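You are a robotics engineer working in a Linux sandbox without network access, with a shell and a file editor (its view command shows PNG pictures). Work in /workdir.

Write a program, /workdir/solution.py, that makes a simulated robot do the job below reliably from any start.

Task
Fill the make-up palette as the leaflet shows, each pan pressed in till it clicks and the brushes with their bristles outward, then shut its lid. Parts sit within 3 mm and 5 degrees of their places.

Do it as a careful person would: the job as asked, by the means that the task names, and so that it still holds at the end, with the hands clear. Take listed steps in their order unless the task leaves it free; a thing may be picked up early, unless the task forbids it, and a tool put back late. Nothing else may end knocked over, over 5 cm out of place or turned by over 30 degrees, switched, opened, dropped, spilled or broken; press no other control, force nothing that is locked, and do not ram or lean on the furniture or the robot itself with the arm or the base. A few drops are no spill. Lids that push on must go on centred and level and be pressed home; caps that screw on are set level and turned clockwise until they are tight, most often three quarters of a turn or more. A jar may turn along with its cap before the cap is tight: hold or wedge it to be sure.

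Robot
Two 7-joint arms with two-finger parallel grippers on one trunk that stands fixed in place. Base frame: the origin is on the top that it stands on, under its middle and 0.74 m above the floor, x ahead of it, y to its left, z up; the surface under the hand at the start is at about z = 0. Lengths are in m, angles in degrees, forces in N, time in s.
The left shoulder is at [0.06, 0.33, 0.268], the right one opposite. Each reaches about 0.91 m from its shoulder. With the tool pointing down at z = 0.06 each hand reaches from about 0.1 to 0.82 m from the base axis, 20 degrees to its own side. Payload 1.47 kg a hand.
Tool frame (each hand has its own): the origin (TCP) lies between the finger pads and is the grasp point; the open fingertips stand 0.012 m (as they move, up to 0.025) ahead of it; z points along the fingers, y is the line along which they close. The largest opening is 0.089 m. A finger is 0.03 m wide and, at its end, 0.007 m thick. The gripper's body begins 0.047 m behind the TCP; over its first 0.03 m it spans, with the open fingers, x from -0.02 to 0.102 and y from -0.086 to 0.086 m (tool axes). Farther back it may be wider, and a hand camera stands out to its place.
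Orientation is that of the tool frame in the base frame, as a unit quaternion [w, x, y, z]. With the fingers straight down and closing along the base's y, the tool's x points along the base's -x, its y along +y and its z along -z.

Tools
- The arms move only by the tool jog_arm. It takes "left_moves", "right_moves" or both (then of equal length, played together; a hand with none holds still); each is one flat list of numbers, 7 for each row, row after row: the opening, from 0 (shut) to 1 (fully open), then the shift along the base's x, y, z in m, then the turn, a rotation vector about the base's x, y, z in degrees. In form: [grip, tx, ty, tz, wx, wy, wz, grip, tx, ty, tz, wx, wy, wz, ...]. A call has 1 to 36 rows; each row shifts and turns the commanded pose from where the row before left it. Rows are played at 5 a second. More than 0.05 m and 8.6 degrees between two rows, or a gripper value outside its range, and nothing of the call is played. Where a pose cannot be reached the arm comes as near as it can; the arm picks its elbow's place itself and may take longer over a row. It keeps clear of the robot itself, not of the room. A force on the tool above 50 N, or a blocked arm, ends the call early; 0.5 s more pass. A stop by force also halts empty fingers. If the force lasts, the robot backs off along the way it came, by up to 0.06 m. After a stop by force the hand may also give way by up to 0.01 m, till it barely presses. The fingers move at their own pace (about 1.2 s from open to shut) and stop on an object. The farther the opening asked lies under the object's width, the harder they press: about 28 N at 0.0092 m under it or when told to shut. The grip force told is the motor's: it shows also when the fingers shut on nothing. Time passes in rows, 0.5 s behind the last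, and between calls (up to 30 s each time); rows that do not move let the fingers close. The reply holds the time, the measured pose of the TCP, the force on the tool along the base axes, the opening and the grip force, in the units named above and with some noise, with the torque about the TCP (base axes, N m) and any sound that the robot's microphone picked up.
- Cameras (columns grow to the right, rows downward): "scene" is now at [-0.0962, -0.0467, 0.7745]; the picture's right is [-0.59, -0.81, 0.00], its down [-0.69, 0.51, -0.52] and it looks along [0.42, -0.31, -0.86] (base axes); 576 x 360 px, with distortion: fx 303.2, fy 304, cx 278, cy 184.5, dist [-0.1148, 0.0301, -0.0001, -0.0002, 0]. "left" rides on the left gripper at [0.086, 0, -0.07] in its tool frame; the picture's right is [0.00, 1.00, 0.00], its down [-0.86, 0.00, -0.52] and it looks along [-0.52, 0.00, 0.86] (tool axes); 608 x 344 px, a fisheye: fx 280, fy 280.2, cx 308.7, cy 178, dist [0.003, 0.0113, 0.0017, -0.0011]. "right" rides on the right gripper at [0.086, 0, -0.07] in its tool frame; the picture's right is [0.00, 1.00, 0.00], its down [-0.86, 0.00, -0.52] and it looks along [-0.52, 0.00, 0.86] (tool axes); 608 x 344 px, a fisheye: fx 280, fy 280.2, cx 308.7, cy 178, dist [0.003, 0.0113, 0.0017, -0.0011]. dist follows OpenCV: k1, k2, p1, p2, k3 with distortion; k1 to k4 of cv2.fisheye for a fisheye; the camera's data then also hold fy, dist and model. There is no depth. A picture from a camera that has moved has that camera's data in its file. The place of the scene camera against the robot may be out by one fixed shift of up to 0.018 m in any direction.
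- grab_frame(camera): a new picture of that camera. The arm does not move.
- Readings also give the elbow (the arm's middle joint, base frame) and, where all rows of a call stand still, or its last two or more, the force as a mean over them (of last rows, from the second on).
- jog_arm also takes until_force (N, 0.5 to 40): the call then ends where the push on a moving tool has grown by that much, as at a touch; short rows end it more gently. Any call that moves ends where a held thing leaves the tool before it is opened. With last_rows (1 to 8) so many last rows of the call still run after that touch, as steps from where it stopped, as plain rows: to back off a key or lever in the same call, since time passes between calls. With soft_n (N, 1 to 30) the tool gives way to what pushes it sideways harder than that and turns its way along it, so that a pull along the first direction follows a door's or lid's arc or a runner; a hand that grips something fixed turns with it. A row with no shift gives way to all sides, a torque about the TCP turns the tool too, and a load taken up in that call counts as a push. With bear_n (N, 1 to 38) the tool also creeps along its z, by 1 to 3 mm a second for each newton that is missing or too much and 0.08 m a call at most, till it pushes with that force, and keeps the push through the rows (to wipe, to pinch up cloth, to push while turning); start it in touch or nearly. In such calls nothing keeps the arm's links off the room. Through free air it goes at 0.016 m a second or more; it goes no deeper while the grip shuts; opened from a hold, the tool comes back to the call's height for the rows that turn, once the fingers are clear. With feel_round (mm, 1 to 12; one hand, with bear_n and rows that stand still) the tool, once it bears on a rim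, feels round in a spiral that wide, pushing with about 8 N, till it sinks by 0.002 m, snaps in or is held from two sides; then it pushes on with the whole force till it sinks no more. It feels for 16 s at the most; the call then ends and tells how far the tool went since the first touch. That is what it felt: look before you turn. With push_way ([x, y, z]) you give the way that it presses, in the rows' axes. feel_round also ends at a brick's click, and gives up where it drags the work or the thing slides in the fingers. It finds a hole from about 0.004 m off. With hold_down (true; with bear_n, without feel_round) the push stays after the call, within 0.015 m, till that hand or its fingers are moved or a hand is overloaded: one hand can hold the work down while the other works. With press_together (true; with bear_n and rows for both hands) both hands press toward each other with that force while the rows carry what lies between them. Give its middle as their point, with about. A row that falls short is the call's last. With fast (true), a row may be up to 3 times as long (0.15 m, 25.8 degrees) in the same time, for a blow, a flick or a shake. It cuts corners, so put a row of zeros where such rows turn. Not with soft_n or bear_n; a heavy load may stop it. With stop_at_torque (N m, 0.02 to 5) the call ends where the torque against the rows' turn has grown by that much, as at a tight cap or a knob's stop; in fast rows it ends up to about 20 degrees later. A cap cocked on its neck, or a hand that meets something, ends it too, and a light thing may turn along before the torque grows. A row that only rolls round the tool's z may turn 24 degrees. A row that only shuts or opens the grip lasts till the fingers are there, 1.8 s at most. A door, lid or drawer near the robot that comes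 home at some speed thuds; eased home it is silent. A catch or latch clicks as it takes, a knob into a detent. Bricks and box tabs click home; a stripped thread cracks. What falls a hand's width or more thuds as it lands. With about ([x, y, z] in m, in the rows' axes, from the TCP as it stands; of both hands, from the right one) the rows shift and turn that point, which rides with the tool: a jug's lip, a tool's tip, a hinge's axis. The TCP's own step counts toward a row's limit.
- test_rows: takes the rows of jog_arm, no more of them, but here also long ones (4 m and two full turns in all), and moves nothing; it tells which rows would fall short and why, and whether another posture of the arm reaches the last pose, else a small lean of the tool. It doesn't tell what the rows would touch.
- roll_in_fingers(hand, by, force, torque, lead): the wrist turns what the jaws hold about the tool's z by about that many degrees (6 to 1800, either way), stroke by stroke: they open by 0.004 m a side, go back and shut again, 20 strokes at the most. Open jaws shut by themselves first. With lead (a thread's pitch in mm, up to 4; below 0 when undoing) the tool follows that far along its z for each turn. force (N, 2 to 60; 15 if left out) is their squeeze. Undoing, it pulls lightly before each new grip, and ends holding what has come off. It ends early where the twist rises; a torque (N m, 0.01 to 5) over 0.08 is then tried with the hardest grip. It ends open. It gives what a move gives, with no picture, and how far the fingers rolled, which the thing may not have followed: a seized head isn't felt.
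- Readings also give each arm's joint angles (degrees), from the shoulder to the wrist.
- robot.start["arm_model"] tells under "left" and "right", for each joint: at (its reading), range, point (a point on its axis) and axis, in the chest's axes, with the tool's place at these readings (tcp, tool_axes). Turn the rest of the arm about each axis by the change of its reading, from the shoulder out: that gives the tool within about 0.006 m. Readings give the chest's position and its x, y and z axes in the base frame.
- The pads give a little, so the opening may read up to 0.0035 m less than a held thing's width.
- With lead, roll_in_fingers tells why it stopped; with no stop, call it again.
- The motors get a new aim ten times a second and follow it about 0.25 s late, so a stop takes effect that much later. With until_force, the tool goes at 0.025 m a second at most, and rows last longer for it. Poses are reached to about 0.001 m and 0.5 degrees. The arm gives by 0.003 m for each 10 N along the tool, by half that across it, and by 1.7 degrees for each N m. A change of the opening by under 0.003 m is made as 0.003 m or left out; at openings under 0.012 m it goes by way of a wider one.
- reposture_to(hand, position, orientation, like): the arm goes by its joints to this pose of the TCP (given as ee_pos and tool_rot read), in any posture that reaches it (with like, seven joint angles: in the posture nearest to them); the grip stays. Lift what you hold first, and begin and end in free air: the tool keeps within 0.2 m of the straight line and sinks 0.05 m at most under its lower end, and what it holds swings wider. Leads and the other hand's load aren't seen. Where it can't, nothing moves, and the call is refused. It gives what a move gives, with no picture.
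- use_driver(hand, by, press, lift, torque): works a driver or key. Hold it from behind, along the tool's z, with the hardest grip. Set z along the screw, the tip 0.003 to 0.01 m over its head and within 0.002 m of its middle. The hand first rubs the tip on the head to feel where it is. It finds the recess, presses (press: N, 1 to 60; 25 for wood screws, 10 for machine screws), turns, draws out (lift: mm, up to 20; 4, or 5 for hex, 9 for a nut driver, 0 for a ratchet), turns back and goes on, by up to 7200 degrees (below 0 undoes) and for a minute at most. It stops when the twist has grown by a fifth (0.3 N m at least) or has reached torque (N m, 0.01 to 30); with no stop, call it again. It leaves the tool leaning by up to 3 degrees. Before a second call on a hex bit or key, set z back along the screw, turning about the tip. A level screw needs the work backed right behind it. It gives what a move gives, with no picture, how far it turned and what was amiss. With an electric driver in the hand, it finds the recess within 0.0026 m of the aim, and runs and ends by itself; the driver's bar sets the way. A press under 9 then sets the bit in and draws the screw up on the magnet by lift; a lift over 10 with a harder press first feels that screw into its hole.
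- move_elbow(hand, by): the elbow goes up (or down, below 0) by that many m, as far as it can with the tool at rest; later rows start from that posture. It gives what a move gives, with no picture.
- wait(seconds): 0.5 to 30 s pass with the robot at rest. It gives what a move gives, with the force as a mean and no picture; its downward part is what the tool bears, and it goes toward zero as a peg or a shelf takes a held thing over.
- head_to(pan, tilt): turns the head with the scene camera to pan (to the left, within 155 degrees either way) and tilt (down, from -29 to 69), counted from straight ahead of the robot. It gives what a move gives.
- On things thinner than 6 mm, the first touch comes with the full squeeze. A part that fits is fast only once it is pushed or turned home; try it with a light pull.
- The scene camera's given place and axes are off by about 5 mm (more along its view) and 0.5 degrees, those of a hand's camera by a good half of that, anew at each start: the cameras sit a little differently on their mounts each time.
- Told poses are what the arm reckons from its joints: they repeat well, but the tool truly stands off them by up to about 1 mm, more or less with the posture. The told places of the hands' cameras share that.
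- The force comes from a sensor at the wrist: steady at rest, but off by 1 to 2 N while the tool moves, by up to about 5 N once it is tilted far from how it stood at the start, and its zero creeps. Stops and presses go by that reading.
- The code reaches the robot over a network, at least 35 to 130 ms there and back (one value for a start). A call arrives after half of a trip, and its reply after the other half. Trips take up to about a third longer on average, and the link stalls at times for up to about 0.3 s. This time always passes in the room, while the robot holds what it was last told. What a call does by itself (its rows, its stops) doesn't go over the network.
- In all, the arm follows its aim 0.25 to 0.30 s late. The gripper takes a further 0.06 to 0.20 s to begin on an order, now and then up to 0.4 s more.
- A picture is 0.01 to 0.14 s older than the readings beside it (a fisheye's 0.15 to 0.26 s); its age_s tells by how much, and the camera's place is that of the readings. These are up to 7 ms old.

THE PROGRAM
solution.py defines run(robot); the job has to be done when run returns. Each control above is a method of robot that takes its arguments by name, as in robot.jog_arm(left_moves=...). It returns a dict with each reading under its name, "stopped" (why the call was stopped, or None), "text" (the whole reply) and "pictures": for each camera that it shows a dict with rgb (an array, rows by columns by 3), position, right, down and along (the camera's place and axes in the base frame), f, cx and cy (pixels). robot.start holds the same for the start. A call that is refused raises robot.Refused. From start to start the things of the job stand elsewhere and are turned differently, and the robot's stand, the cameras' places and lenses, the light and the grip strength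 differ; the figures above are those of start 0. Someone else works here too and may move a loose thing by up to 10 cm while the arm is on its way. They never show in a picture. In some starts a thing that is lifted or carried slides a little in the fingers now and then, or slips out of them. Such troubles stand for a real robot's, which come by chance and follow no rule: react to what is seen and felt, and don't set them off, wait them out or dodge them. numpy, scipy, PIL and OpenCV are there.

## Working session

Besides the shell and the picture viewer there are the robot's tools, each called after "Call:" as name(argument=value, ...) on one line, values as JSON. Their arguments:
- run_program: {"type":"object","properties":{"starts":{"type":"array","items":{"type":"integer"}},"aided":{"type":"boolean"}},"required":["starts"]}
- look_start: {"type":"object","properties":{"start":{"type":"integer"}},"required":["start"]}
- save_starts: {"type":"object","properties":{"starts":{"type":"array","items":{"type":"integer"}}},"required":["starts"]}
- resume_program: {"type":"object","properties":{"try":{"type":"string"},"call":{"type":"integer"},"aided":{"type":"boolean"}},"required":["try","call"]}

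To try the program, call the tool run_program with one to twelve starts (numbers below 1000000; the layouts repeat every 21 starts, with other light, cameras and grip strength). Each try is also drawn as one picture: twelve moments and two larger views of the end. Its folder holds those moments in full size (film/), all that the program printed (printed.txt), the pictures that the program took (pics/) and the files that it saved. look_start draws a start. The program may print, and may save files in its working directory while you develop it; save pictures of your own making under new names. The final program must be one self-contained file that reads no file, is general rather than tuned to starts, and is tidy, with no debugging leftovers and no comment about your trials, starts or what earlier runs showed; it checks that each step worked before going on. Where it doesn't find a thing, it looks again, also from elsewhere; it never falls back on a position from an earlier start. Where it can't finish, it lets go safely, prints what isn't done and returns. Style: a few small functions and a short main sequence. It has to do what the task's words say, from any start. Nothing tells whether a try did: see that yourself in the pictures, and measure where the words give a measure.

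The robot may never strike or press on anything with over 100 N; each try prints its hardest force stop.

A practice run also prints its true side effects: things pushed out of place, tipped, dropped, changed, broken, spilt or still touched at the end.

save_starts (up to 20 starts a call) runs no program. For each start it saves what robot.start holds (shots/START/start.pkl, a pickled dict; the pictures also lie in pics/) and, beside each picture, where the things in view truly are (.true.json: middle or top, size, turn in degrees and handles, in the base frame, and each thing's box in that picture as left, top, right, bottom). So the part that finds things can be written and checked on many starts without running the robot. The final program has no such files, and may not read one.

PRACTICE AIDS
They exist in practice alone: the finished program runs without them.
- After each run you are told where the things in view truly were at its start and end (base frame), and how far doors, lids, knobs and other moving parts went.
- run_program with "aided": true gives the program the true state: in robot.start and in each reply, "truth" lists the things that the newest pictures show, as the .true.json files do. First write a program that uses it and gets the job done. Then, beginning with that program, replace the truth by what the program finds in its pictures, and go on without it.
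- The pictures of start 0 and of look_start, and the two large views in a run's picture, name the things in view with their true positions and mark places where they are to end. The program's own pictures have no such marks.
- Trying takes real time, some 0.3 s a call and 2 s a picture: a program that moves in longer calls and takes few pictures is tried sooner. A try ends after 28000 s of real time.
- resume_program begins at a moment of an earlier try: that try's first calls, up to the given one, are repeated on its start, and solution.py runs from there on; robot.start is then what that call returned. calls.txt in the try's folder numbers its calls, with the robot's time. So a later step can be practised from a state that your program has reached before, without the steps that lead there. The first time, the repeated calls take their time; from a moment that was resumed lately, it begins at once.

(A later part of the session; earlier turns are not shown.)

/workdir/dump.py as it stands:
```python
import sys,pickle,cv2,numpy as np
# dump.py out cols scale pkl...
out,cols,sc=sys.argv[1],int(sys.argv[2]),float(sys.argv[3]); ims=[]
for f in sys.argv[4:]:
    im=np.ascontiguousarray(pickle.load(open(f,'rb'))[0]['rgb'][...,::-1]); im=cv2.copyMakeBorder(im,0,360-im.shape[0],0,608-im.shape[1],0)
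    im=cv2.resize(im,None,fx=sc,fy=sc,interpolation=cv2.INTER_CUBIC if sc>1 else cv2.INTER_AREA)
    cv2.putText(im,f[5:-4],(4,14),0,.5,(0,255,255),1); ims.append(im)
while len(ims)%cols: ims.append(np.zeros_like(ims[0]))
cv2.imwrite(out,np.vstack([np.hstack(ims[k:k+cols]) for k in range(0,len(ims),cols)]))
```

Call:
run_program(starts=[0,2,7], aided=true)

```text
start 0: the program ran to its end; ended at 623 s after 547 calls; force stops 0; side effects: palette frost is still touched; picture: runs/020_start0/film.png
truly, at the start (base frame, m): make-up palette middle [0.279, -0.269, 0.007], turned -84.0 degrees; pink eye brush middle [0.391, -0.011, 0.005], turned -121.0 degrees; white eye brush middle [0.328, -0.606, 0.005], turned 36.0 degrees; champagne eye shadow pan middle [0.342, -0.495, 0.006], turned 13.0 degrees; gilt eye shadow pan middle [0.041, -0.136, 0.006], turned -178.0 degrees; copper eye shadow pan middle [0.161, -0.374, 0.006], turned -166.0 degrees; cocoa eye shadow pan middle [0.168, 0.064, 0.006], turned 139.0 degrees; plum eye shadow pan middle [0.283, 0.048, 0.006], turned 149.0 degrees; frost eye shadow pan middle [0.05, -0.451, 0.006], turned -108.0 degrees; slate eye shadow pan middle [0.389, -0.102, 0.006], turned 6.0 degrees; moss eye shadow pan middle [0.41, -0.532, 0.006], turned -177.0 degrees; lagoon eye shadow pan middle [0.22, -0.524, 0.006], turned 28.0 degrees; navy eye shadow pan middle [0.11, -0.191, 0.006], turned 138.0 degrees; petal blush pan middle [0.141, -0.597, 0.006], turned -133.0 degrees; poppy blush pan middle [0.144, -0.003, 0.006], turned -153.0 degrees; header card middle [0.401, 0.175, 0.104], turned -90.0 degrees
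truly, at the end (base frame, m): make-up palette middle [0.291, -0.264, 0.007], turned -85.0 degrees; pink eye brush middle [0.391, -0.011, 0.005], turned -121.0 degrees; white eye brush middle [0.328, -0.606, 0.005], turned 36.0 degrees; champagne eye shadow pan middle [0.311, -0.108, 0.006], turned 5.0 degrees; gilt eye shadow pan middle [0.325, -0.198, 0.015], turned -85.0 degrees; copper eye shadow pan middle [0.161, -0.374, 0.006], turned -166.0 degrees; cocoa eye shadow pan middle [0.331, -0.269, 0.014], turned 95.0 degrees; plum eye shadow pan middle [0.334, -0.304, 0.014], turned 96.0 degrees; frost eye shadow pan middle [0.337, -0.328, 0.893], turned 72.0 degrees; slate eye shadow pan middle [0.389, -0.102, 0.006], turned 6.0 degrees; moss eye shadow pan middle [0.41, -0.532, 0.006], turned -177.0 degrees; lagoon eye shadow pan middle [0.22, -0.524, 0.006], turned 28.0 degrees; navy eye shadow pan middle [0.11, -0.191, 0.006], turned 138.0 degrees; petal blush pan middle [0.338, -0.351, 0.014], turned -68.0 degrees; poppy blush pan middle [0.144, -0.003, 0.006], turned -153.0 degrees; violet tester lipstick middle [0.221, 0.656, 0.043], turned -90.0 degrees
truly, parts that move: make-up palette lid turns from 0 (shut) to 140 (open) degrees: 140 at the start, 140 to 140 on the way, 140 at the end
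old of copper
the fingers did not get hold of copper
the fingers did not get hold of copper
the left arm found no way
the fingers did not get hold of copper
cocoa does not go into its well
the right arm found no way
the right arm found no way
the right arm found no way
the right arm found no way
the right arm found no way
the right arm found no way
the right arm found no way
the right arm found no way
the right arm found no way
the right arm found no way
the right arm found no way
the right arm found no way
the right arm found no way
the right arm found no way
the right arm found no way
the right arm found no way
the right arm found no way
the right arm found no way
the right arm found no way
the right arm found no way
the right arm found no way
the right arm found no way
the right arm found no way
the right arm found no way
the right arm found no way
the right arm found no way
the right arm found no way
the right arm found no way
the right arm found no way
the right arm found no way
the right arm found no way
the right arm found no way
the right arm found no way
the right arm found no way
the right arm found no way
the right arm found no way
the right arm found no way
the right arm found no way
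the right arm found no way
the right arm found no way
the right arm found no way
the right arm found no way
the right arm found no way
the right arm found no way
the right arm found no way
the right arm found no way
the right arm found no way
the right arm found no way
the right arm found no way
the right arm found no way
the right arm found no way
the right arm found no way
the right arm found no way
the right arm found no way
the right arm found no way
the right arm found no way
the right arm found no way
the right arm found no way
the right arm found no way
the right arm found no way
the right arm found no way
the right arm found no way
the right arm found no way
the right arm found no way
the right arm found no way
the right arm found no way
the right arm found no way
the right arm found no way
the right arm found no way
the right arm found no way
the right arm found no way
the right arm found no way
the right arm found no way
the right arm found no way
the right arm found no way
the right arm found no way
the right arm found no way
the right arm found no way
the right arm found no way
the right arm found no way
Not done: ['copper', 'frost', 'slate', 'moss', 'lagoon', 'navy', 'poppy', 'pink brush', 'white brush'] 2.443460952792061
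real 1017 clock 622.6 pics 56

start 2: the program ran to its end; ended at 1355 s after 817 calls; force stops 0; side effects: none; picture: runs/020_start2/film.png
truly, at the start (base frame, m): make-up palette middle [0.251, -0.084, 0.007], turned -88.0 degrees; pink eye brush middle [0.352, 0.128, 0.005], turned 170.0 degrees; white eye brush middle [0.283, -0.338, 0.005], turned 107.0 degrees; champagne eye shadow pan middle [0.451, -0.416, 0.006], turned -34.0 degrees; gilt eye shadow pan middle [0.014, 0.127, 0.006], turned 166.0 degrees; copper eye shadow pan middle [0.082, -0.202, 0.006], turned 39.0 degrees; cocoa eye shadow pan middle [0.126, 0.251, 0.006], turned -32.0 degrees; plum eye shadow pan middle [0.138, 0.096, 0.006], turned 62.0 degrees; frost eye shadow pan middle [0.402, -0.23, 0.006], turned -9.0 degrees; slate eye shadow pan middle [0.061, -0.111, 0.006], turned 0.0 degrees; moss eye shadow pan middle [0.293, -0.433, 0.006], turned 9.0 degrees; lagoon eye shadow pan middle [0.382, -0.398, 0.006], turned 95.0 degrees; navy eye shadow pan middle [0.508, 0.093, 0.006], turned 155.0 degrees; petal blush pan middle [0.186, -0.379, 0.006], turned 114.0 degrees; poppy blush pan middle [0.308, 0.222, 0.006], turned 25.0 degrees; make-up palette lid middle [0.381, -0.08, 0.052], turned to 140.0 degrees (shut 0.0, open 140.0)
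truly, at the end (base frame, m): make-up palette middle [0.274, -0.143, 0.006], turned -88.0 degrees; pink eye brush middle [0.272, -0.079, 0.014], turned 92.0 degrees; white eye brush middle [0.277, -0.201, 0.013], turned -88.0 degrees; champagne eye shadow pan middle [0.286, 0.067, 0.006], turned -89.0 degrees; gilt eye shadow pan middle [0.31, -0.043, 0.014], turned 92.0 degrees; copper eye shadow pan middle [0.313, -0.114, 0.014], turned -88.0 degrees; cocoa eye shadow pan middle [0.126, 0.251, 0.006], turned -32.0 degrees; plum eye shadow pan middle [0.316, -0.185, 0.015], turned 2.0 degrees; frost eye shadow pan middle [0.23, -0.046, 0.015], turned -177.0 degrees; slate eye shadow pan middle [0.231, -0.08, 0.017], turned -88.0 degrees; moss eye shadow pan middle [0.233, -0.118, 0.015], turned 92.0 degrees; lagoon eye shadow pan middle [0.234, -0.153, 0.014], turned -177.0 degrees; navy eye shadow pan middle [0.24, 0.072, 0.006], turned -150.0 degrees; petal blush pan middle [0.317, -0.232, 0.014], turned 175.0 degrees; poppy blush pan middle [0.238, -0.235, 0.014], turned 13.0 degrees; lipstick stand plinth middle [0.381, 0.647, 0.01], turned -90.0 degrees
truly, parts that move: make-up palette lid turns from 0 (shut) to 140 (open) degrees: 140 at the start, 139.7 to 140 on the way, 140 at the end
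the right arm found no way
gilt does not go into its well
the fingers did not get hold of cocoa
the fingers did not get hold of cocoa
the fingers did not get hold of cocoa
the fingers did not get hold of cocoa
the fingers did not get hold of cocoa
the palette was not where it had been
the palette was not where it had been
the palette was not where it had been
the palette was not where it had been
slate is not where it was
the palette was not where it had been
the palette was not where it had been
the fingers did not get hold of moss
stopped (right hand): the arm was blocked (forearm on something outside); the commanded pose is now the measured one
navy does not go into its well
the palette was not where it had been
the palette was not where it had been
the palette was not where it had been
the palette was not where it had been
the palette was not where it had been
the palette was not where it had been
navy does not go into its well
the fingers met something on their way to navy
poppy does not go into its well
white brush does not go into its well
white brush does not go into its well
Not done: ['cocoa', 'navy'] 2.443460952792061
real 2333 clock 1354.5 pics 172

start 7: the program ran to its end; ended at 1240 s after 781 calls; force stops 0; side effects: none; picture: runs/020_start7/film.png
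truly, at the start (base frame, m): make-up palette middle [0.271, -0.073, 0.007], turned -87.0 degrees; pink eye brush middle [0.384, 0.188, 0.005], turned -63.0 degrees; white eye brush middle [0.209, -0.323, 0.005], turned 112.0 degrees; champagne eye shadow pan middle [0.107, -0.109, 0.006], turned -20.0 degrees; gilt eye shadow pan middle [0.13, 0.031, 0.006], turned 131.0 degrees; copper eye shadow pan middle [0.488, -0.367, 0.006], turned 15.0 degrees; cocoa eye shadow pan middle [0.022, 0.086, 0.006], turned -27.0 degrees; plum eye shadow pan middle [0.378, 0.099, 0.006], turned 56.0 degrees; frost eye shadow pan middle [0.301, -0.267, 0.006], turned -161.0 degrees; slate eye shadow pan middle [0.157, 0.129, 0.006], turned 92.0 degrees; moss eye shadow pan middle [0.255, -0.407, 0.006], turned 145.0 degrees; lagoon eye shadow pan middle [0.366, -0.297, 0.006], turned -146.0 degrees; navy eye shadow pan middle [0.304, 0.155, 0.006], turned -28.0 degrees; petal blush pan middle [0.138, -0.175, 0.006], turned -172.0 degrees; poppy blush pan middle [0.054, 0.163, 0.006], turned -106.0 degrees; header card middle [0.401, 0.375, 0.104], turned -90.0 degrees
truly, at the end (base frame, m): make-up palette middle [0.32, -0.071, 0.007], turned -87.0 degrees; pink eye brush middle [0.316, -0.014, 0.013], turned 93.0 degrees; white eye brush middle [0.323, -0.134, 0.015], turned -87.0 degrees; champagne eye shadow pan middle [0.355, 0.028, 0.014], turned 93.0 degrees; gilt eye shadow pan middle [0.357, -0.007, 0.015], turned -87.0 degrees; copper eye shadow pan middle [0.358, -0.042, 0.014], turned 3.0 degrees; cocoa eye shadow pan middle [0.249, 0.1, 0.006], turned 1.0 degrees; plum eye shadow pan middle [0.362, -0.113, 0.014], turned 2.0 degrees; frost eye shadow pan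 middle [0.275, 0.025, 0.015], turned -87.0 degrees; slate eye shadow pan middle [0.277, -0.011, 0.015], turned 93.0 degrees; moss eye shadow pan middle [0.278, -0.046, 0.014], turned -178.0 degrees; lagoon eye shadow pan middle [0.28, -0.078, 0.016], turned -87.0 degrees; navy eye shadow pan middle [0.282, -0.117, 0.015], turned 2.0 degrees; petal blush pan middle [0.364, -0.16, 0.014], turned -144.0 degrees; poppy blush pan middle [0.054, 0.163, 0.006], turned -106.0 degrees; lipstick stand plinth middle [0.381, 0.647, 0.01], turned -90.0 degrees
truly, parts that move: make-up palette lid turns from 0 (shut) to 140 (open) degrees: 140 at the start, 139.3 to 140 on the way, 139.8 at the end
the fingers did not get hold of champagne
cocoa does not go into its well
cocoa is not where it was
cocoa is not where it was
the fingers met something on their way to cocoa
the fingers met something on their way to cocoa
the fingers met something on their way to cocoa
the right arm found no way
the palette was not where it had been
the right arm found no way
plum does not go into its well
plum does not go into its well
frost does not go into its well
lagoon does not go into its well
lagoon does not go into its well
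lagoon does not go into its well
navy does not go into its well
navy does not go into its well
the right arm found no way
the right arm found no way
the right arm found no way
the right arm found no way
the right arm found no way
the right arm found no way
the right arm found no way
the right arm found no way
the right arm found no way
the right arm found no way
pink brush slipped out
the palette is not in view
white brush does not go into its well
white brush does not go into its well
white brush does not go into its well
white brush does not go into its well
Not done: ['cocoa', 'poppy'] 2.443460952792061
real 2106 clock 1240.0 pics 145
```

```bash
cd /workdir && grep -v "  hop" runs/020_start0/log.txt | cut -c1-260 | sed -n 22,130p
```

```text
  86.7 plan champagne [('right', 180, 0, np.float64(0.8)), ('right', 0, 0, np.float64(0.4))] True
  92.5   jog right 0 0.038 {} p [0.2669, -0.2685, 0.1935] off  F [0.2, 0.1, 0.0] w 0.0384 
  94.5 look 21 sight right
  94.5 sight champagne [ 0.3422 -0.4948 -0.    ] err [ 0.2  0.2 -0. ] 0.5
  98.5   jog right 5 None {'until_force': 6} p [0.3418, -0.4939, 0.0305] off [-0.4  0.9  0. ] F [0.2, -0.2, 0.3] w 0.0384 
  99.8   jog right 0 0 {} p [0.3418, -0.494, 0.0307] off  F [0.2, -0.2, 0.4] w 0.03 
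 101.2   jog right 4 None {} p [0.3423, -0.4948, 0.1053] off [ 0.1  0.  -0.2] F [0.3, 0.0, -0.2] w 0.03 
 103.5 look 22 insert right
 103.5 palette [ 0.2796 -0.2705  0.    ] 275.97 err [ 0.6 -1.5  0. ] -0.0
 103.5 held champagne [ 21.5   0.1 -23.2] [np.float64(0.85), np.float64(0.63), np.float64(0.67)] 0.6
 103.5 in_hand err [  2.7 -19.7 -23.1] 0.1
 105.1   jog right 4 None {} p [0.3072, -0.1471, 0.0531] off [ 0.4 -0.3 -0.4] F [0.0, -0.1, 0.0] w 0.03 
 107.2   jog right 2 None {'step': 0.002, 'until_force': 5} p [0.307, -0.1468, 0.0438] off [0.2 0.  7.3] F [0.3, -0.1, 0.5] w 0.03 {'stopped': "stopped in row 7 (right hand): the force on the tool changed by as much as was asked; the commanded pose now lies on
 107.2 touch [0.2 0.  5.3] [0.3, -0.1, 0.5] None stopped in row 7 (right hand): the force on the tool changed by as much as was asked; the commanded pose now lies on the row's line, as far along as the tool got
 109.0   jog right 1 None {'step': 0.002, 'until_force': 22} p [0.3072, -0.1468, 0.0429] off [ 0.2  0.  13.1] F [0.1, 0.0, 0.2] w 0.03 {'stopped': "stopped in row 6 (right hand): the force on the tool changed by as much as was asked; the commanded pose now lie
 109.0 press [0.4 0.  4.4] [0.1, 0.0, 0.2] None stopped in row 6 (right hand): the force on the tool changed by as much as was asked; the commanded pose now lies on the row's line, as far along as the tool got
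 110.5   jog right 4 None {} p [0.3061, -0.1477, 0.1143] off [-0.6 -0.6  0.8] F [0.2, -0.1, 0.1] w 0.03 
 110.5 look 23 insert right
 110.5 palette [ 2.801e-01 -2.703e-01  2.000e-04] 275.78 err [ 1.1 -1.3  0.2] -0.2
 110.5 held champagne [ 15.2   0.4 -15.7] [np.float64(0.69), np.float64(0.81), np.float64(0.79)] 1.4
 110.5 in_hand err [  1.9 -13.8 -15.8] -0.4
 112.1   jog right 4 None {} p [0.3081, -0.1527, 0.0534] off [ 0.1  0.3 -0.1] F [0.1, 0.0, 0.1] w 0.03 
 114.1   jog right 2 None {'step': 0.002, 'until_force': 5} p [0.3084, -0.1532, 0.0429] off [ 0.4 -0.2  6.4] F [0.2, -0.3, 0.1] w 0.03 {'stopped': "stopped in row 7 (right hand): the force on the tool changed by as much as was asked; the commanded pose now lie
 114.1 touch [ 0.4 -0.2  4.4] [0.2, -0.3, 0.1] None stopped in row 7 (right hand): the force on the tool changed by as much as was asked; the commanded pose now lies on the row's line, as far along as the tool got
 115.9   jog right 1 None {'step': 0.002, 'until_force': 22} p [0.3091, -0.1526, 0.0427] off [ 0.7  0.6 13.8] F [0.2, -0.1, 0.2] w 0.03 {'stopped': "stopped in row 6 (right hand): the force on the tool changed by as much as was asked; the commanded pose now li
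 115.9 press [1.1 0.4 4.2] [0.2, -0.1, 0.2] None stopped in row 6 (right hand): the force on the tool changed by as much as was asked; the commanded pose now lies on the row's line, as far along as the tool got
 117.3   jog right 4 None {} p [0.3075, -0.1542, 0.1136] off [-0.5 -1.1  0.1] F [0.2, 0.0, 0.0] w 0.03 
 117.3 look 24 insert right
 117.3 palette [ 0.2806 -0.2691 -0.0003] 275.5 err [ 0.6 -1.1 -0.3] 0.5
 117.3 held champagne [ 23.2   0.1 -25. ] [np.float64(0.63), np.float64(0.81), np.float64(0.63)] -0.8
 117.3 in_hand err [  2.8 -22.3 -25.8] -0.4
 118.9   jog right 4 None {} p [0.3082, -0.1431, 0.0531] off [-0.4  0.8 -0.4] F [0.0, 0.1, 0.0] w 0.03 
 121.1   jog right 2 None {'step': 0.002, 'until_force': 5} p [0.3089, -0.1439, 0.0426] off [0.3 0.  6.1] F [0.2, -0.1, 0.2] w 0.03 {'stopped': "stopped in row 8 (right hand): the force on the tool changed by as much as was asked; the commanded pose now lies o
 121.1 touch [0.3 0.  4.1] [0.2, -0.1, 0.2] None stopped in row 8 (right hand): the force on the tool changed by as much as was asked; the commanded pose now lies on the row's line, as far along as the tool got
 122.9   jog right 1 None {'step': 0.002, 'until_force': 22} p [0.3094, -0.1435, 0.0418] off [ 0.5  0.4 13.2] F [0.2, 0.0, 0.2] w 0.03 {'stopped': "stopped in row 6 (right hand): the force on the tool changed by as much as was asked; the commanded pose now lie
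 122.9 press [0.8 0.4 3.3] [0.2, 0.0, 0.2] None stopped in row 6 (right hand): the force on the tool changed by as much as was asked; the commanded pose now lies on the row's line, as far along as the tool got
 124.4   jog right 4 None {} p [0.3074, -0.1452, 0.1143] off [-1.2 -1.   0.8] F [0.2, -0.1, -0.1] w 0.03 
 124.4 PRINT champagne does not go into its well
 127.8   jog right 4 None {} p [0.2801, -0.061, 0.0454] off [ 0.1 -0.6 -0.1] F [0.3, 0.0, 0.2] w 0.03 
 130.0   jog right 1 None {'step': 0.003, 'until_force': 4} p [0.2803, -0.0604, 0.0292] off [0.3 0.  1.7] F [0.1, -0.4, 1.0] w 0.03 {'stopped': "stopped in row 6 (right hand): the force on the tool changed by as much as was asked; the commanded pose now lies o
 131.2   jog right 0 0.038 {} p [0.2803, -0.0604, 0.0291] off  F [0.1, -0.2, 0.2] w 0.0379 
 132.6   jog right 4 None {} p [0.2797, -0.0603, 0.1061] off [-0.3  0.1  0.6] F [0.4, 0.1, 0.1] w 0.0379 
 132.6 look 25 sight right
 132.6 sight champagne [ 0.2804 -0.0612 -0.    ] err [-0.6  0.8 -0. ] 0.5
 132.6 plan champagne [('right', 180, 0, np.float64(0.5)), ('right', 0, 0, np.float64(0.2))] True
 134.3 look 26 sight right
 134.3 sight champagne [ 0.2808 -0.0613 -0.    ] err [-0.2  0.7 -0. ] 0.4
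 138.4   jog right 5 None {'until_force': 6} p [0.2808, -0.0612, 0.0305] off [-0.   0.1  0. ] F [0.1, 0.0, 0.3] w 0.0379 
 139.8   jog right 0 0 {} p [0.2807, -0.0613, 0.0304] off  F [0.1, 0.0, 0.4] w 0.03 
 141.4   jog right 4 None {} p [0.2809, -0.0611, 0.1064] off [0.1 0.2 0.9] F [-0.2, -0.3, -0.3] w 0.03 
 142.7 look 27 insert right
 142.7 palette [ 2.820e-01 -2.683e-01 -1.000e-04] 275.47 err [ 1.  -1.3 -0.1] 0.5
 142.7 held champagne [ 27.    1.3 -28.9] [np.float64(0.71), np.float64(0.46), np.float64(0.73)] 0.8
 142.7 in_hand err [  3.9 -26.7 -28.4] -0.6
 144.3   jog right 4 None {} p [0.3083, -0.1384, 0.0536] off [-0.3  1.   0.1] F [0.0, 0.0, -0.6] w 0.03 
 146.6   jog right 2 None {'step': 0.002, 'until_force': 5} p [0.3089, -0.1392, 0.0435] off [0.3 0.2 7. ] F [-0.2, 0.0, 0.4] w 0.03 {'stopped': "stopped in row 8 (right hand): the force on the tool changed by as much as was asked; the commanded pose now lies o
 146.6 touch [0.3 0.2 5. ] [-0.2, 0.0, 0.4] None stopped in row 8 (right hand): the force on the tool changed by as much as was asked; the commanded pose now lies on the row's line, as far along as the tool got
 148.4   jog right 1 None {'step': 0.002, 'until_force': 22} p [0.3092, -0.1393, 0.0431] off [ 0.3 -0.1 13.6] F [0.1, -0.1, 0.2] w 0.03 {'stopped': "stopped in row 6 (right hand): the force on the tool changed by as much as was asked; the commanded pose now li
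 148.4 press [0.6 0.1 4.6] [0.1, -0.1, 0.2] None stopped in row 6 (right hand): the force on the tool changed by as much as was asked; the commanded pose now lies on the row's line, as far along as the tool got
 149.8   jog right 4 None {} p [0.3081, -0.1399, 0.1139] off [-0.7 -0.5  0.4] F [0.1, -0.1, 0.1] w 0.03 
 149.8 look 28 insert right
 149.8 palette [ 0.2829 -0.2669 -0.    ] 275.19 err [ 0.9 -0.9 -0. ] 0.2
 149.8 held champagne [ 21.9   0.3 -23.3] [np.float64(0.31), np.float64(0.83), np.float64(0.85)] 2.0
 149.8 in_hand err [  2.5 -21.7 -23.9] -0.5
 151.5   jog right 4 None {} p [0.3117, -0.1428, 0.0533] off [ 0.2  0.4 -0.2] F [0.2, -0.2, 0.3] w 0.03 
 153.6   jog right 2 None {'step': 0.002, 'until_force': 5} p [0.3117, -0.144, 0.0427] off [ 0.2 -0.8  6.2] F [0.1, -0.2, 0.7] w 0.03 {'stopped': "stopped in row 8 (right hand): the force on the tool changed by as much as was asked; the commanded pose now lies
 153.6 touch [ 0.2 -0.8  4.2] [0.1, -0.2, 0.7] None stopped in row 8 (right hand): the force on the tool changed by as much as was asked; the commanded pose now lies on the row's line, as far along as the tool got
 155.4   jog right 1 None {'step': 0.002, 'until_force': 22} p [0.3117, -0.1424, 0.0421] off [ 0.   1.6 13.4] F [0.1, -0.2, -0.1] w 0.03 {'stopped': "stopped in row 6 (right hand): the force on the tool changed by as much as was asked; the commanded pose now l
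 155.4 press [0.2 0.8 3.6] [0.1, -0.2, -0.1] None stopped in row 6 (right hand): the force on the tool changed by as much as was asked; the commanded pose now lies on the row's line, as far along as the tool got
 156.8   jog right 4 None {} p [0.3114, -0.1444, 0.1142] off [-0.3 -1.2  0.7] F [0.4, -0.2, 0.2] w 0.03 
 156.8 look 29 insert right
 156.8 palette [ 2.832e-01 -2.667e-01  1.000e-04] 274.96 err [ 1.2 -1.7  0.1] -0.0
 156.8 held champagne [ 13.1   0.1 -13.6] [np.float64(0.5), np.float64(0.85), np.float64(0.52)] -0.6
 156.8 in_hand err [  1.7 -12.5 -14.9] -0.1
 158.5   jog right 4 None {} p [0.3129, -0.1519, 0.0522] off [-0.4 -0.1 -1.3] F [0.2, -0.2, 0.2] w 0.03 
 160.8   jog right 2 None {'step': 0.002, 'until_force': 5} p [0.3138, -0.1515, 0.0418] off [0.5 0.3 5.3] F [0.0, -0.3, 0.7] w 0.03 {'stopped': "stopped in row 8 (right hand): the force on the tool changed by as much as was asked; the commanded pose now lies o
 160.8 touch [0.5 0.3 3.3] [0.0, -0.3, 0.7] None stopped in row 8 (right hand): the force on the tool changed by as much as was asked; the commanded pose now lies on the row's line, as far along as the tool got
 162.7   jog right 1 None {'step': 0.002, 'until_force': 22} p [0.3145, -0.1514, 0.0414] off [ 0.7  0.1 13.6] F [0.1, -0.1, 0.1] w 0.03 {'stopped': "stopped in row 6 (right hand): the force on the tool changed by as much as was asked; the commanded pose now li
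 162.7 press [1.2 0.4 2.9] [0.1, -0.1, 0.1] None stopped in row 6 (right hand): the force on the tool changed by as much as was asked; the commanded pose now lies on the row's line, as far along as the tool got
 164.1   jog right 4 None {} p [0.3125, -0.1525, 0.1134] off [-0.8 -0.7 -0.1] F [0.0, -0.3, 0.2] w 0.03 
 164.1 PRINT champagne does not go into its well
 167.5   jog right 4 None {} p [0.2803, -0.0613, 0.0448] off [ 0.3 -0.9 -0.7] F [0.2, -0.4, -0.1] w 0.03 
 169.3   jog right 1 None {'step': 0.003, 'until_force': 4} p [0.2808, -0.06, 0.0282] off [0.8 0.4 0.7] F [-0.1, 0.2, 0.9] w 0.03 
 170.3   jog right 0 0.038 {} p [0.2808, -0.0602, 0.0281] off  F [0.1, -0.1, 0.0] w 0.0379 
 171.7   jog right 4 None {} p [0.2791, -0.0607, 0.1056] off [-0.9 -0.3  0.1] F [0.0, -0.2, 0.1] w 0.0379 
 171.7 look 30 sight right
 171.7 sight champagne [ 0.2805 -0.0606 -0.    ] err [-0.5  0.4 -0. ] 0.5
 171.7 plan champagne [('right', 180, 0, np.float64(0.5)), ('right', 0, 0, np.float64(0.1))] True
 173.4 look 31 sight right
 173.4 sight champagne [ 0.2806 -0.0605 -0.    ] err [-0.4  0.5 -0. ] 0.8
 177.6   jog right 5 None {'until_force': 6} p [0.2806, -0.0603, 0.0302] off [ 0.   0.2 -0.3] F [0.1, -0.3, 0.2] w 0.0379 
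 178.8   jog right 0 0 {} p [0.2806, -0.0603, 0.0302] off  F [0.1, -0.2, 0.3] w 0.03 
 180.2   jog right 4 None {} p [0.2804, -0.0606, 0.1056] off [-0.2 -0.1  0.1] F [0.2, -0.2, -0.1] w 0.03 
 181.4 look 32 insert right
 181.4 palette [ 0.2845 -0.2647  0.    ] 274.72 err [ 1.5 -0.7  0. ] 0.7
 181.4 held champagne [ 56.1   1.7 -61.3] [np.float64(0.71), np.float64(0.79), np.float64(0.75)] -1.1
 181.4 in_hand err [  6.7 -55.3 -61.6] -0.1
 183.2   jog right 4 None {} p [0.31, -0.1064, 0.054] off [0.1 0.8 0.5] F [0.2, -0.1, 0.2] w 0.03 
 185.8   jog right 2 None {'step': 0.002, 'until_force': 5} p [0.3104, -0.1074, 0.0366] off [ 0.5 -0.2  0.1] F [0.1, -0.2, -0.1] w 0.03 
 185.8 touch [ 0.5 -0.2 -1.9] [0.1, -0.2, -0.1] None None
 187.9   jog right 1 None {'step': 0.002, 'until_force': 22} p [0.3111, -0.1066, 0.0298] off [0.7 0.8 7.2] F [-4.1, -3.4, 18.6] w 0.03 
 187.9 press [ 1.2  0.6 -8.7] [-4.1, -3.4, 18.6] None None
 189.6   jog right 0 0.038 {} p [0.3111, -0.1067, 0.0299] off  F [0.1, -0.2, 0.2] w 0.0379 
 191.1   jog right 4 None {} p [0.3092, -0.1079, 0.1068] off [-0.9 -0.7 -6.7] F [0.4, -0.5, 0.0] w 0.0379 
 191.1 plan gilt [('left', 270, 0, np.float64(1.5)), ('left', 180, 0, np.float64(0.6))] True
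 197.8   jog left 0 0.038 {} p [0.2396, 0.6413, 0.4217] off  F [0.0, -0.2, -0.2] w 0.0379 
 204.4 look 33 sight left
 204.4 sight gilt [ 0.0383 -0.1358 -0.    ] err [-2.7  0.2 -0. ] -0.1
 209.2   jog left 5 None {'until_force': 6} p [0.0388, -0.1372, 0.0302] off [ 0.5 -1.4 -0.3] F [-0.2, -0.1, -0.1] w 0.0379 
```

View /workdir/runs/020_start7/film.png

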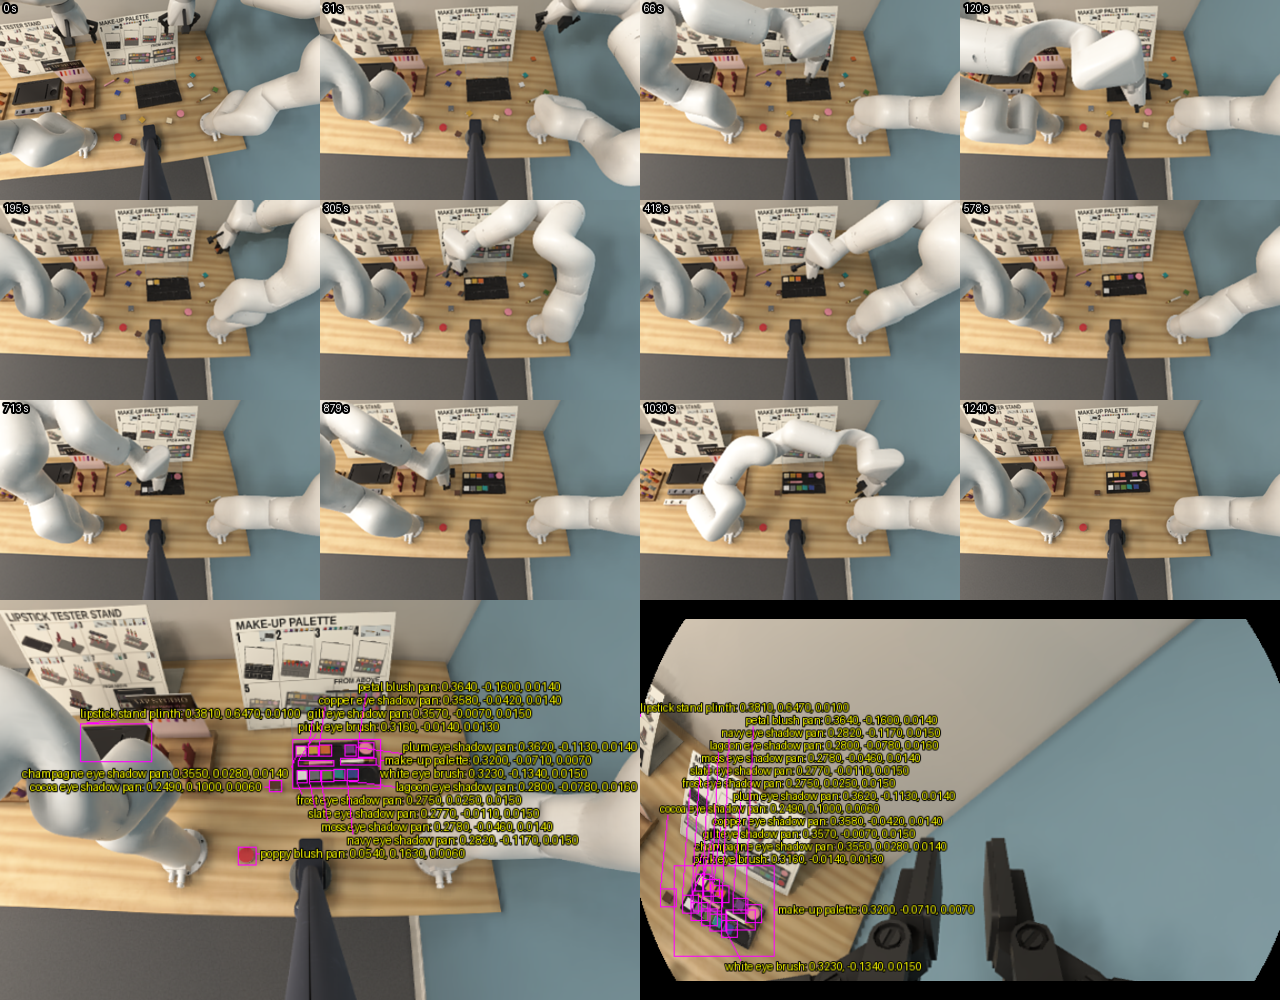

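```bash
cd /workdir && ls runs/020_start0/*insert* | head -30; python3 dump.py pics/m.png 2 1.3 runs/020_start0/p022* runs/020_start0/p021* $(ls runs/020_start7/*insert* | sed -n '2p;12p;25p;45p')
```

```text
runs/020_start0/p022_insert_right.pkl
runs/020_start0/p023_insert_right.pkl
runs/020_start0/p024_insert_right.pkl
runs/020_start0/p027_insert_right.pkl
runs/020_start0/p028_insert_right.pkl
runs/020_start0/p029_insert_right.pkl
runs/020_start0/p032_insert_right.pkl
runs/020_start0/p034_insert_left.pkl
runs/020_start0/p035_insert_left.pkl
runs/020_start0/p046_insert_right.pkl
runs/020_start0/p047_insert_right.pkl
runs/020_start0/p048_insert_right.pkl
runs/020_start0/p051_insert_right.pkl
runs/020_start0/p053_insert_right.pkl
runs/020_start0/p055_insert_right.pkl
```

View /workdir/pics/m.png

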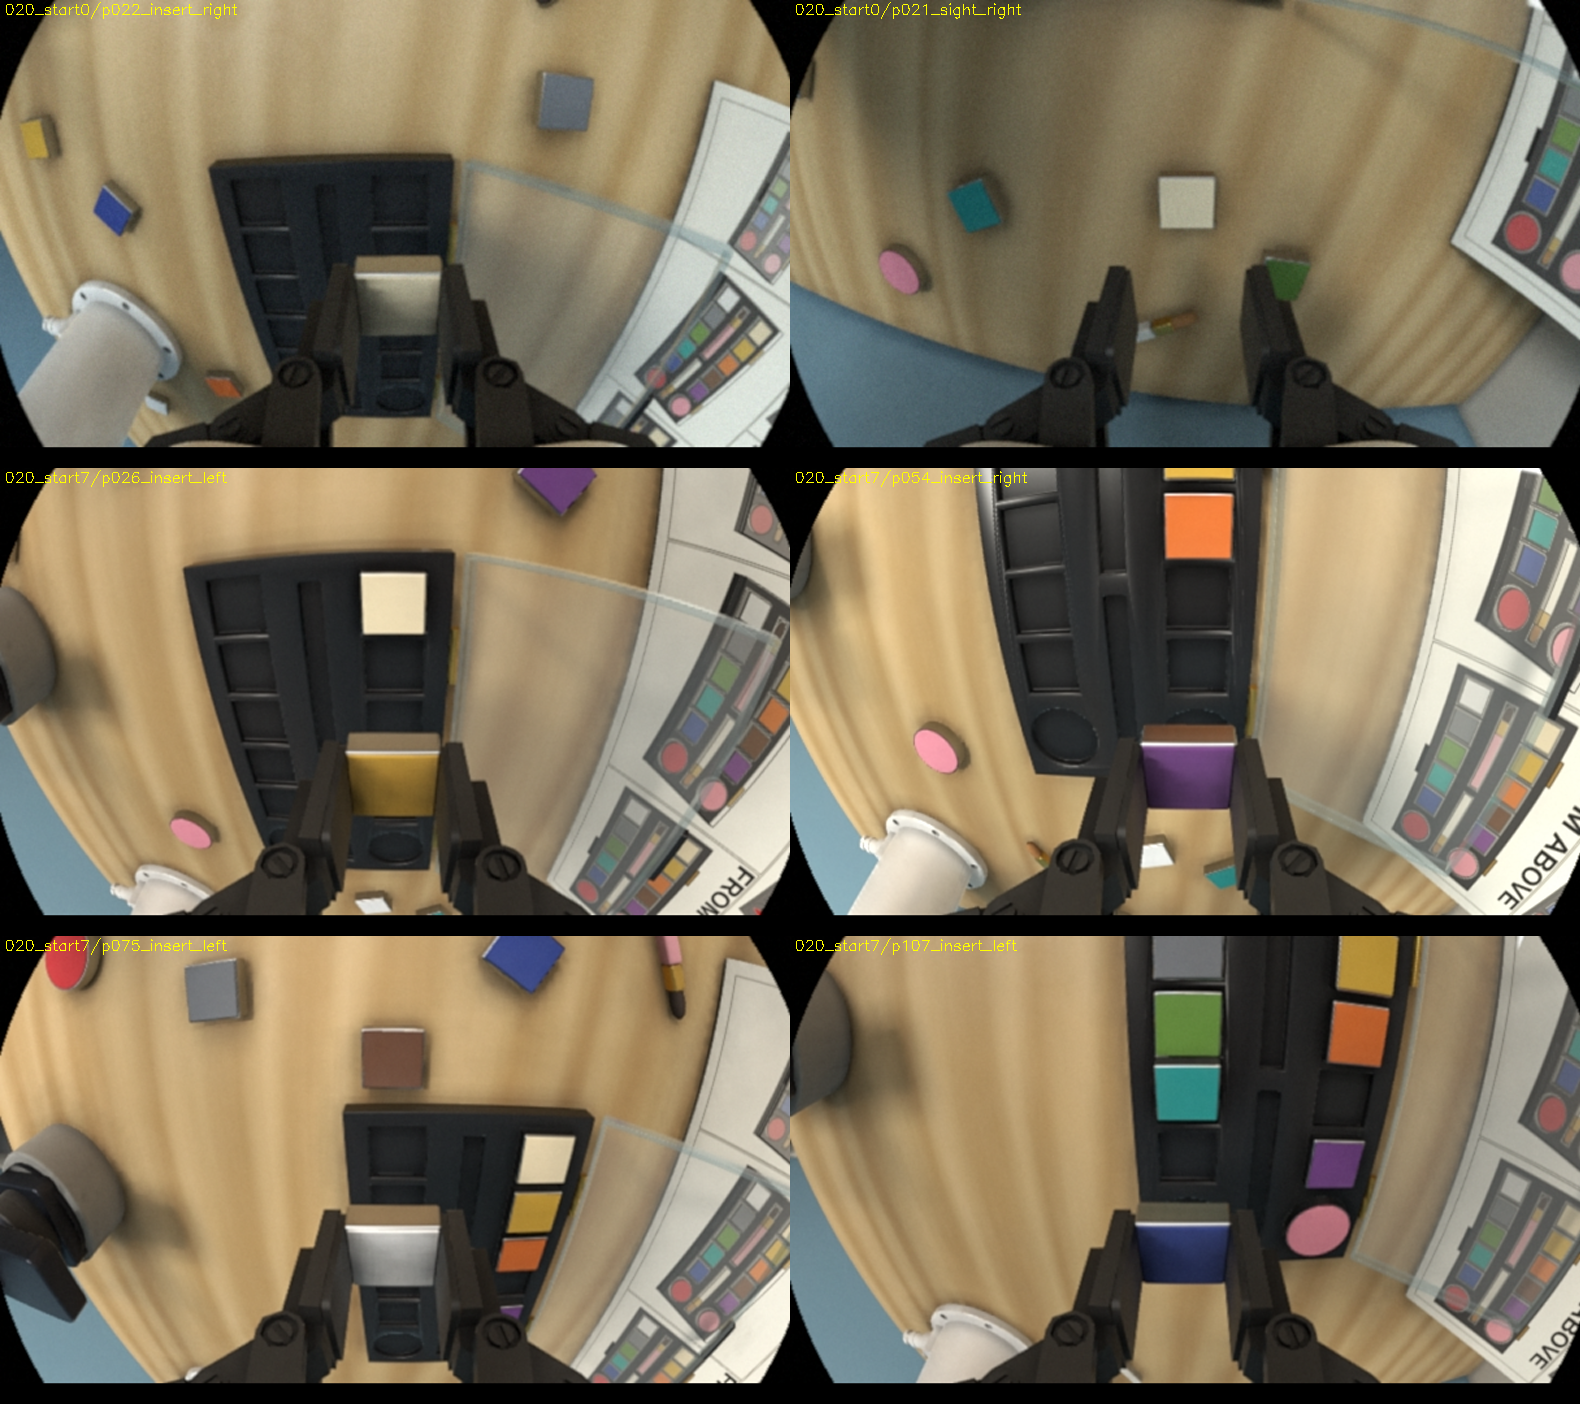

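```bash
cd /workdir && cat > lg.sh <<'EOF'
#!/bin/sh
# lg.sh run from to : condensed log between clock times
awk -v a=$2 -v b=$3 '$1+0>=a && $1+0<=b' runs/$1/log.txt | sed -e 's/np.float64(\([^)]*\))/\1/g' -e 's/stopped in row [0-9]* ([a-z]* hand): the force on the tool changed by as much as was asked; the commanded pose now lies on the row.s line, as far along as the tool got/FSTOP/' -e "s/'until_force'/uf/" -e 's/  */ /g' | cut -c1-${4:-200}
EOF
chmod +x lg.sh; ./lg.sh 020_start0 205 300 | grep -v " hop" | head -60; grep survey runs/020_start*/log.txt | cut -c1-900
```

```text
 209.2 jog left 5 None {uf: 6} p [0.0388, -0.1372, 0.0302] off [ 0.5 -1.4 -0.3] F [-0.2, -0.1, -0.1] w 0.0379 
 210.8 jog left 0 0 {} p [0.0388, -0.1373, 0.0302] off F [-0.3, 0.0, 0.1] w 0.03 
 212.3 jog left 4 None {} p [0.0388, -0.1357, 0.1056] off [0.5 0.1 0.1] F [0.1, -0.1, -0.6] w 0.03 
 215.3 look 34 insert left
 215.3 palette [ 2.851e-01 -2.656e-01 2.000e-04] 274.43 err [ 2.1 -1.6 0.2] 0.4
 215.3 held gilt [ 6.8 -1.6 -6.7] [0.92, 0.79, 0.9] 0.4
 215.3 in_hand err [ 1.2 4.8 -7.1] -0.2
 216.9 jog left 4 None {} p [0.3188, -0.2065, 0.0545] off [-0.3 -0. 1. ] F [0.0, 0.1, -0.1] w 0.03 
 219.4 jog left 2 None {'step': 0.002, uf: 5} p [0.3193, -0.2064, 0.0435] off [0.2 0.1 7. ] F [-0.3, -0.1, 0.2] w 0.03 {'stopped': "FSTOP", 'stopped in row 9 (left hand)': "the force on the tool chang
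 219.4 touch [0.2 0.1 5. ] [-0.3, -0.1, 0.2] None FSTOP
 221.4 jog left 1 None {'step': 0.002, uf: 22} p [0.3209, -0.2094, 0.042] off [ 1.6 -3. 12.5] F [-2.7, 5.3, 19.0] w 0.03 
 221.4 press [ 1.8 -2.9 3.5] [-2.7, 5.3, 19.0] None None
 222.8 jog left 4 None {} p [0.3181, -0.2029, 0.1002] off [ -1. 3.6 -13.3] F [-0.4, 0.3, -0.7] w 0.03 
 222.8 look 35 insert left
 222.8 palette [ 2.837e-01 -2.629e-01 -1.000e-04] 274.77 err [ 0.7 -0.9 -0.1] -0.2
 222.8 held gilt [ 3.3 -1.5 -2.3] [0.79, 0.81, 0.88] 0.4
 222.8 in_hand err [ 1.3 1.5 -3.6] 0.1
 224.4 jog left 4 None {} p [0.3165, -0.2003, 0.054] off [-0.6 -0.2 0.5] F [0.0, 0.3, -0.8] w 0.03 
 227.4 jog left 2 None {'step': 0.002, uf: 5} p [0.3182, -0.2007, 0.0389] off [ 1.1 -0.6 2.4] F [-0.1, 0.2, 1.0] w 0.03 {'stopped': "FSTOP", 'stopped in row 10 (left hand)': "the force on the tool cha
 227.4 touch [ 1.1 -0.6 0.4] [-0.1, 0.2, 1.0] None FSTOP
 229.8 jog left 1 None {'step': 0.002, uf: 22} p [0.3191, -0.2032, 0.0386] off [ 0.9 -2.5 13.7] F [-0.4, 0.6, 3.0] w 0.03 {'stopped': "FSTOP", 'stopped in row 7 (left hand)': "the force on the tool ch
 229.8 press [ 2. -3.1 0.1] [-0.4, 0.6, 3.0] None FSTOP
 231.0 jog left 0 0.038 {} p [0.3191, -0.2028, 0.0374] off F [-0.1, 0.0, -0.2] w 0.0379 
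 232.6 jog left 4 None {} p [0.3173, -0.2013, 0.114] off [-0.2 -0. 0.5] F [-0.2, -0.1, 0.2] w 0.0379 
 232.6 plan copper [('left', 180, -15, 2.4), ('left', 180, -15, 0.6)] True
 238.1 look 36 sight left
 238.1 sight copper [ 0.1637 -0.3723 -0. ] err [ 2.7 1.7 -0. ] -0.3
 240.9 jog left 5 None {uf: 6} p [0.1672, -0.3709, 0.0659] off [ 5. 1.7 32.1] F [0.5, -0.4, 0.0] w 0.0379 {'left hand out of reach, approached as far as the arm can': "row 4 (row 4: the arm would meet
 242.4 jog left 0 0 {} p [0.1671, -0.3719, 0.0659] off F [0.6, -0.3, -0.2] w 0.0 
 243.8 jog left 0 0.038 {} p [0.1671, -0.3719, 0.0659] off F [0.6, -0.3, -0.1] w 0.0379 
 243.8 PRINT the fingers did not get hold of copper
 245.0 jog left 3 None {} p [0.1774, -0.3685, 0.1074] off [0.1 0.5 0.7] F [0.4, -0.2, -0.2] w 0.0379 
 256.5 look 37 aim right
 256.5 plan copper [('left', 90, -15, 2.8), ('left', 0, -15, 1.0)] True
 268.2 look 38 sight left
 268.2 sight copper [ 0.1644 -0.3732 -0. ] err [ 3.4 0.8 -0. ] -0.7
 271.1 jog left 5 None {uf: 6} p [0.1663, -0.3727, 0.0614] off [ 3.3 0.8 27.6] F [0.5, -0.2, 0.1] w 0.0379 {'left hand out of reach, approached as far as the arm can': "row 4 (row 4: the arm would mee
 272.5 jog left 0 0 {} p [0.1663, -0.3727, 0.0615] off F [0.3, -0.1, 0.0] w 0.0 
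 273.9 jog left 0 0.038 {} p [0.1663, -0.3727, 0.0614] off F [0.5, -0.1, 0.1] w 0.0379 
 273.9 PRINT the fingers did not get hold of copper
 275.1 jog left 3 None {} p [0.1785, -0.3704, 0.1067] off [ 0.4 -0.5 -0. ] F [0.3, -0.6, -0.4] w 0.0379 
 285.2 look 39 aim right
 285.2 plan copper [('left', 180, -15, 2.8), ('left', 0, -15, 1.0)] True
 297.5 look 40 sight left
 297.5 sight copper [ 0.1644 -0.3734 -0. ] err [ 3.4 0.6 -0. ] -0.3
runs/020_start0/log.txt:  86.7 survey wall -0.7 palette err [ 0.3 -1.3  0. ] -0.0 parts 14 {'navy': 'err [ 0.4 -1.4 -0. ] -0.1', 'copper': 'err [ 1.8 -2.  -0. ] -0.1', 'champagne': 'err [ 1.  -1.3 -0. ] 0.9', 'lagoon': 'err [ 1.8 -1.3  0. ] 0.3', 'pink brush': 'err [ 1.  -0.2 -0. ] -0.3', 'gilt': 'err [-0.2 -0.9 -0. ] 0.4', 'slate': 'err [-0.1 -1.4 -0. ] 0.9', 'poppy': 'err [ 0.2 -0.7 -0. ] 0.0', 'petal': 'err [ 1.1  0.3 -0. ] 0.0', 'plum': 'err [ 0.4 -1.3  0. ] -0.2', 'moss': 'err [ 0.5 -1.5 -0. ] -0.3', 'cocoa': 'err [ 0.9 -2.4  0. ] -0.5', 'white brush': 'err [ 0.9 -0.8 -0. ] 0.0', 'frost': 'err [ 0.3 -0.8 -0. ] 0.7'} mount {'left': [-0.0003, 0.0004, -0.0061, -0.0041, -0.0033, -0.0003], 'right': [0.0005, 0.0018, -0.0053, -0.0024, 0.0045, 0.0034], 'scene': [0.0, 0.0, 0.0, 0.0, 0.0, 0.0]}
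runs/020_start2/log.txt:  94.2 survey wall -0.488 palette err [ 0.5 -0.3  0. ] 0.1 parts 14 {'petal': 'err [ 2.2  0.2 -0. ] -0.0', 'plum': 'err [ 0.3 -1.5  0. ] -0.7', 'pink brush': 'err [ 1.9 -0.7 -0. ] -0.1', 'poppy': 'err [ 1.6 -0.9  0. ] 0.0', 'slate': 'err [ 0.7 -1.7  0. ] 2.1', 'copper': 'err [ 2.3 -0.8 -0. ] -1.0', 'gilt': 'err [-0.7 -0.7 -0. ] -0.2', 'lagoon': 'err [ 2.8 -1.4 -0. ] 0.1', 'champagne': 'err [ 2.7 -0.2 -0. ] -0.1', 'navy': 'err [ 2.6 -1.5 -0. ] 0.1', 'frost': 'err [ 1.8 -0.3 -0. ] 0.6', 'cocoa': 'err [-0.6  1.1 -0. ] -3.7', 'white brush': 'err [ 2.1 -0.1 -0. ] 0.2', 'moss': 'err [ 2.7 -3.4 -0. ] 1.3'} mount {'left': [0.0015, -0.0015, -0.0039, 0.0005, -0.0013, -0.0018], 'right': [-0.0039, -0.004, -0.0039, -0.006, 0.0066, -0.0044], 'scene': [0.0, 0.0, 0.0, 0.0, 0.0, 0.0]}
runs/020_start7/log.txt:  90.9 survey wall -0.524 palette err [ 1.2 -0.4  0. ] 0.4 parts 14 {'petal': 'err [ 0.6  0.2 -0. ] 0.0', 'frost': 'err [0.5 0.8 0. ] 0.1', 'champagne': 'err [ 0.5 -1.3 -0. ] -0.1', 'plum': 'err [ 0.4 -0.8 -0. ] 0.2', 'navy': 'err [ 0.7 -1.5 -0. ] -0.1', 'white brush': 'err [ 0.5  1.1 -0. ] 0.3', 'pink brush': 'err [ 1.4  0.7 -0. ] 0.1', 'gilt': 'err [ 1.4  0.3 -0. ] 1.6', 'moss': 'err [-0.3 -0.7 -0. ] 0.9', 'poppy': 'err [ 1.5  1.2 -0. ] -0.0', 'cocoa': 'err [ 0.7 -1.2  0. ] -0.1', 'copper': 'err [ 0.1  0.  -0. ] 1.2', 'lagoon': 'err [ 0.2  0.4 -0. ] 0.1', 'slate': 'err [1.3 1.4 0. ] 1.8'} mount {'left': [0.0018, -0.0007, 0.0024, -0.0043, 0.0053, -0.0036], 'right': [0.0019, 0.0012, 0.0033, 0.0026, -0.006, -0.0046], 'scene': [0.0, 0.0, 0.0, 0.0, 0.0, 0.0]}
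```

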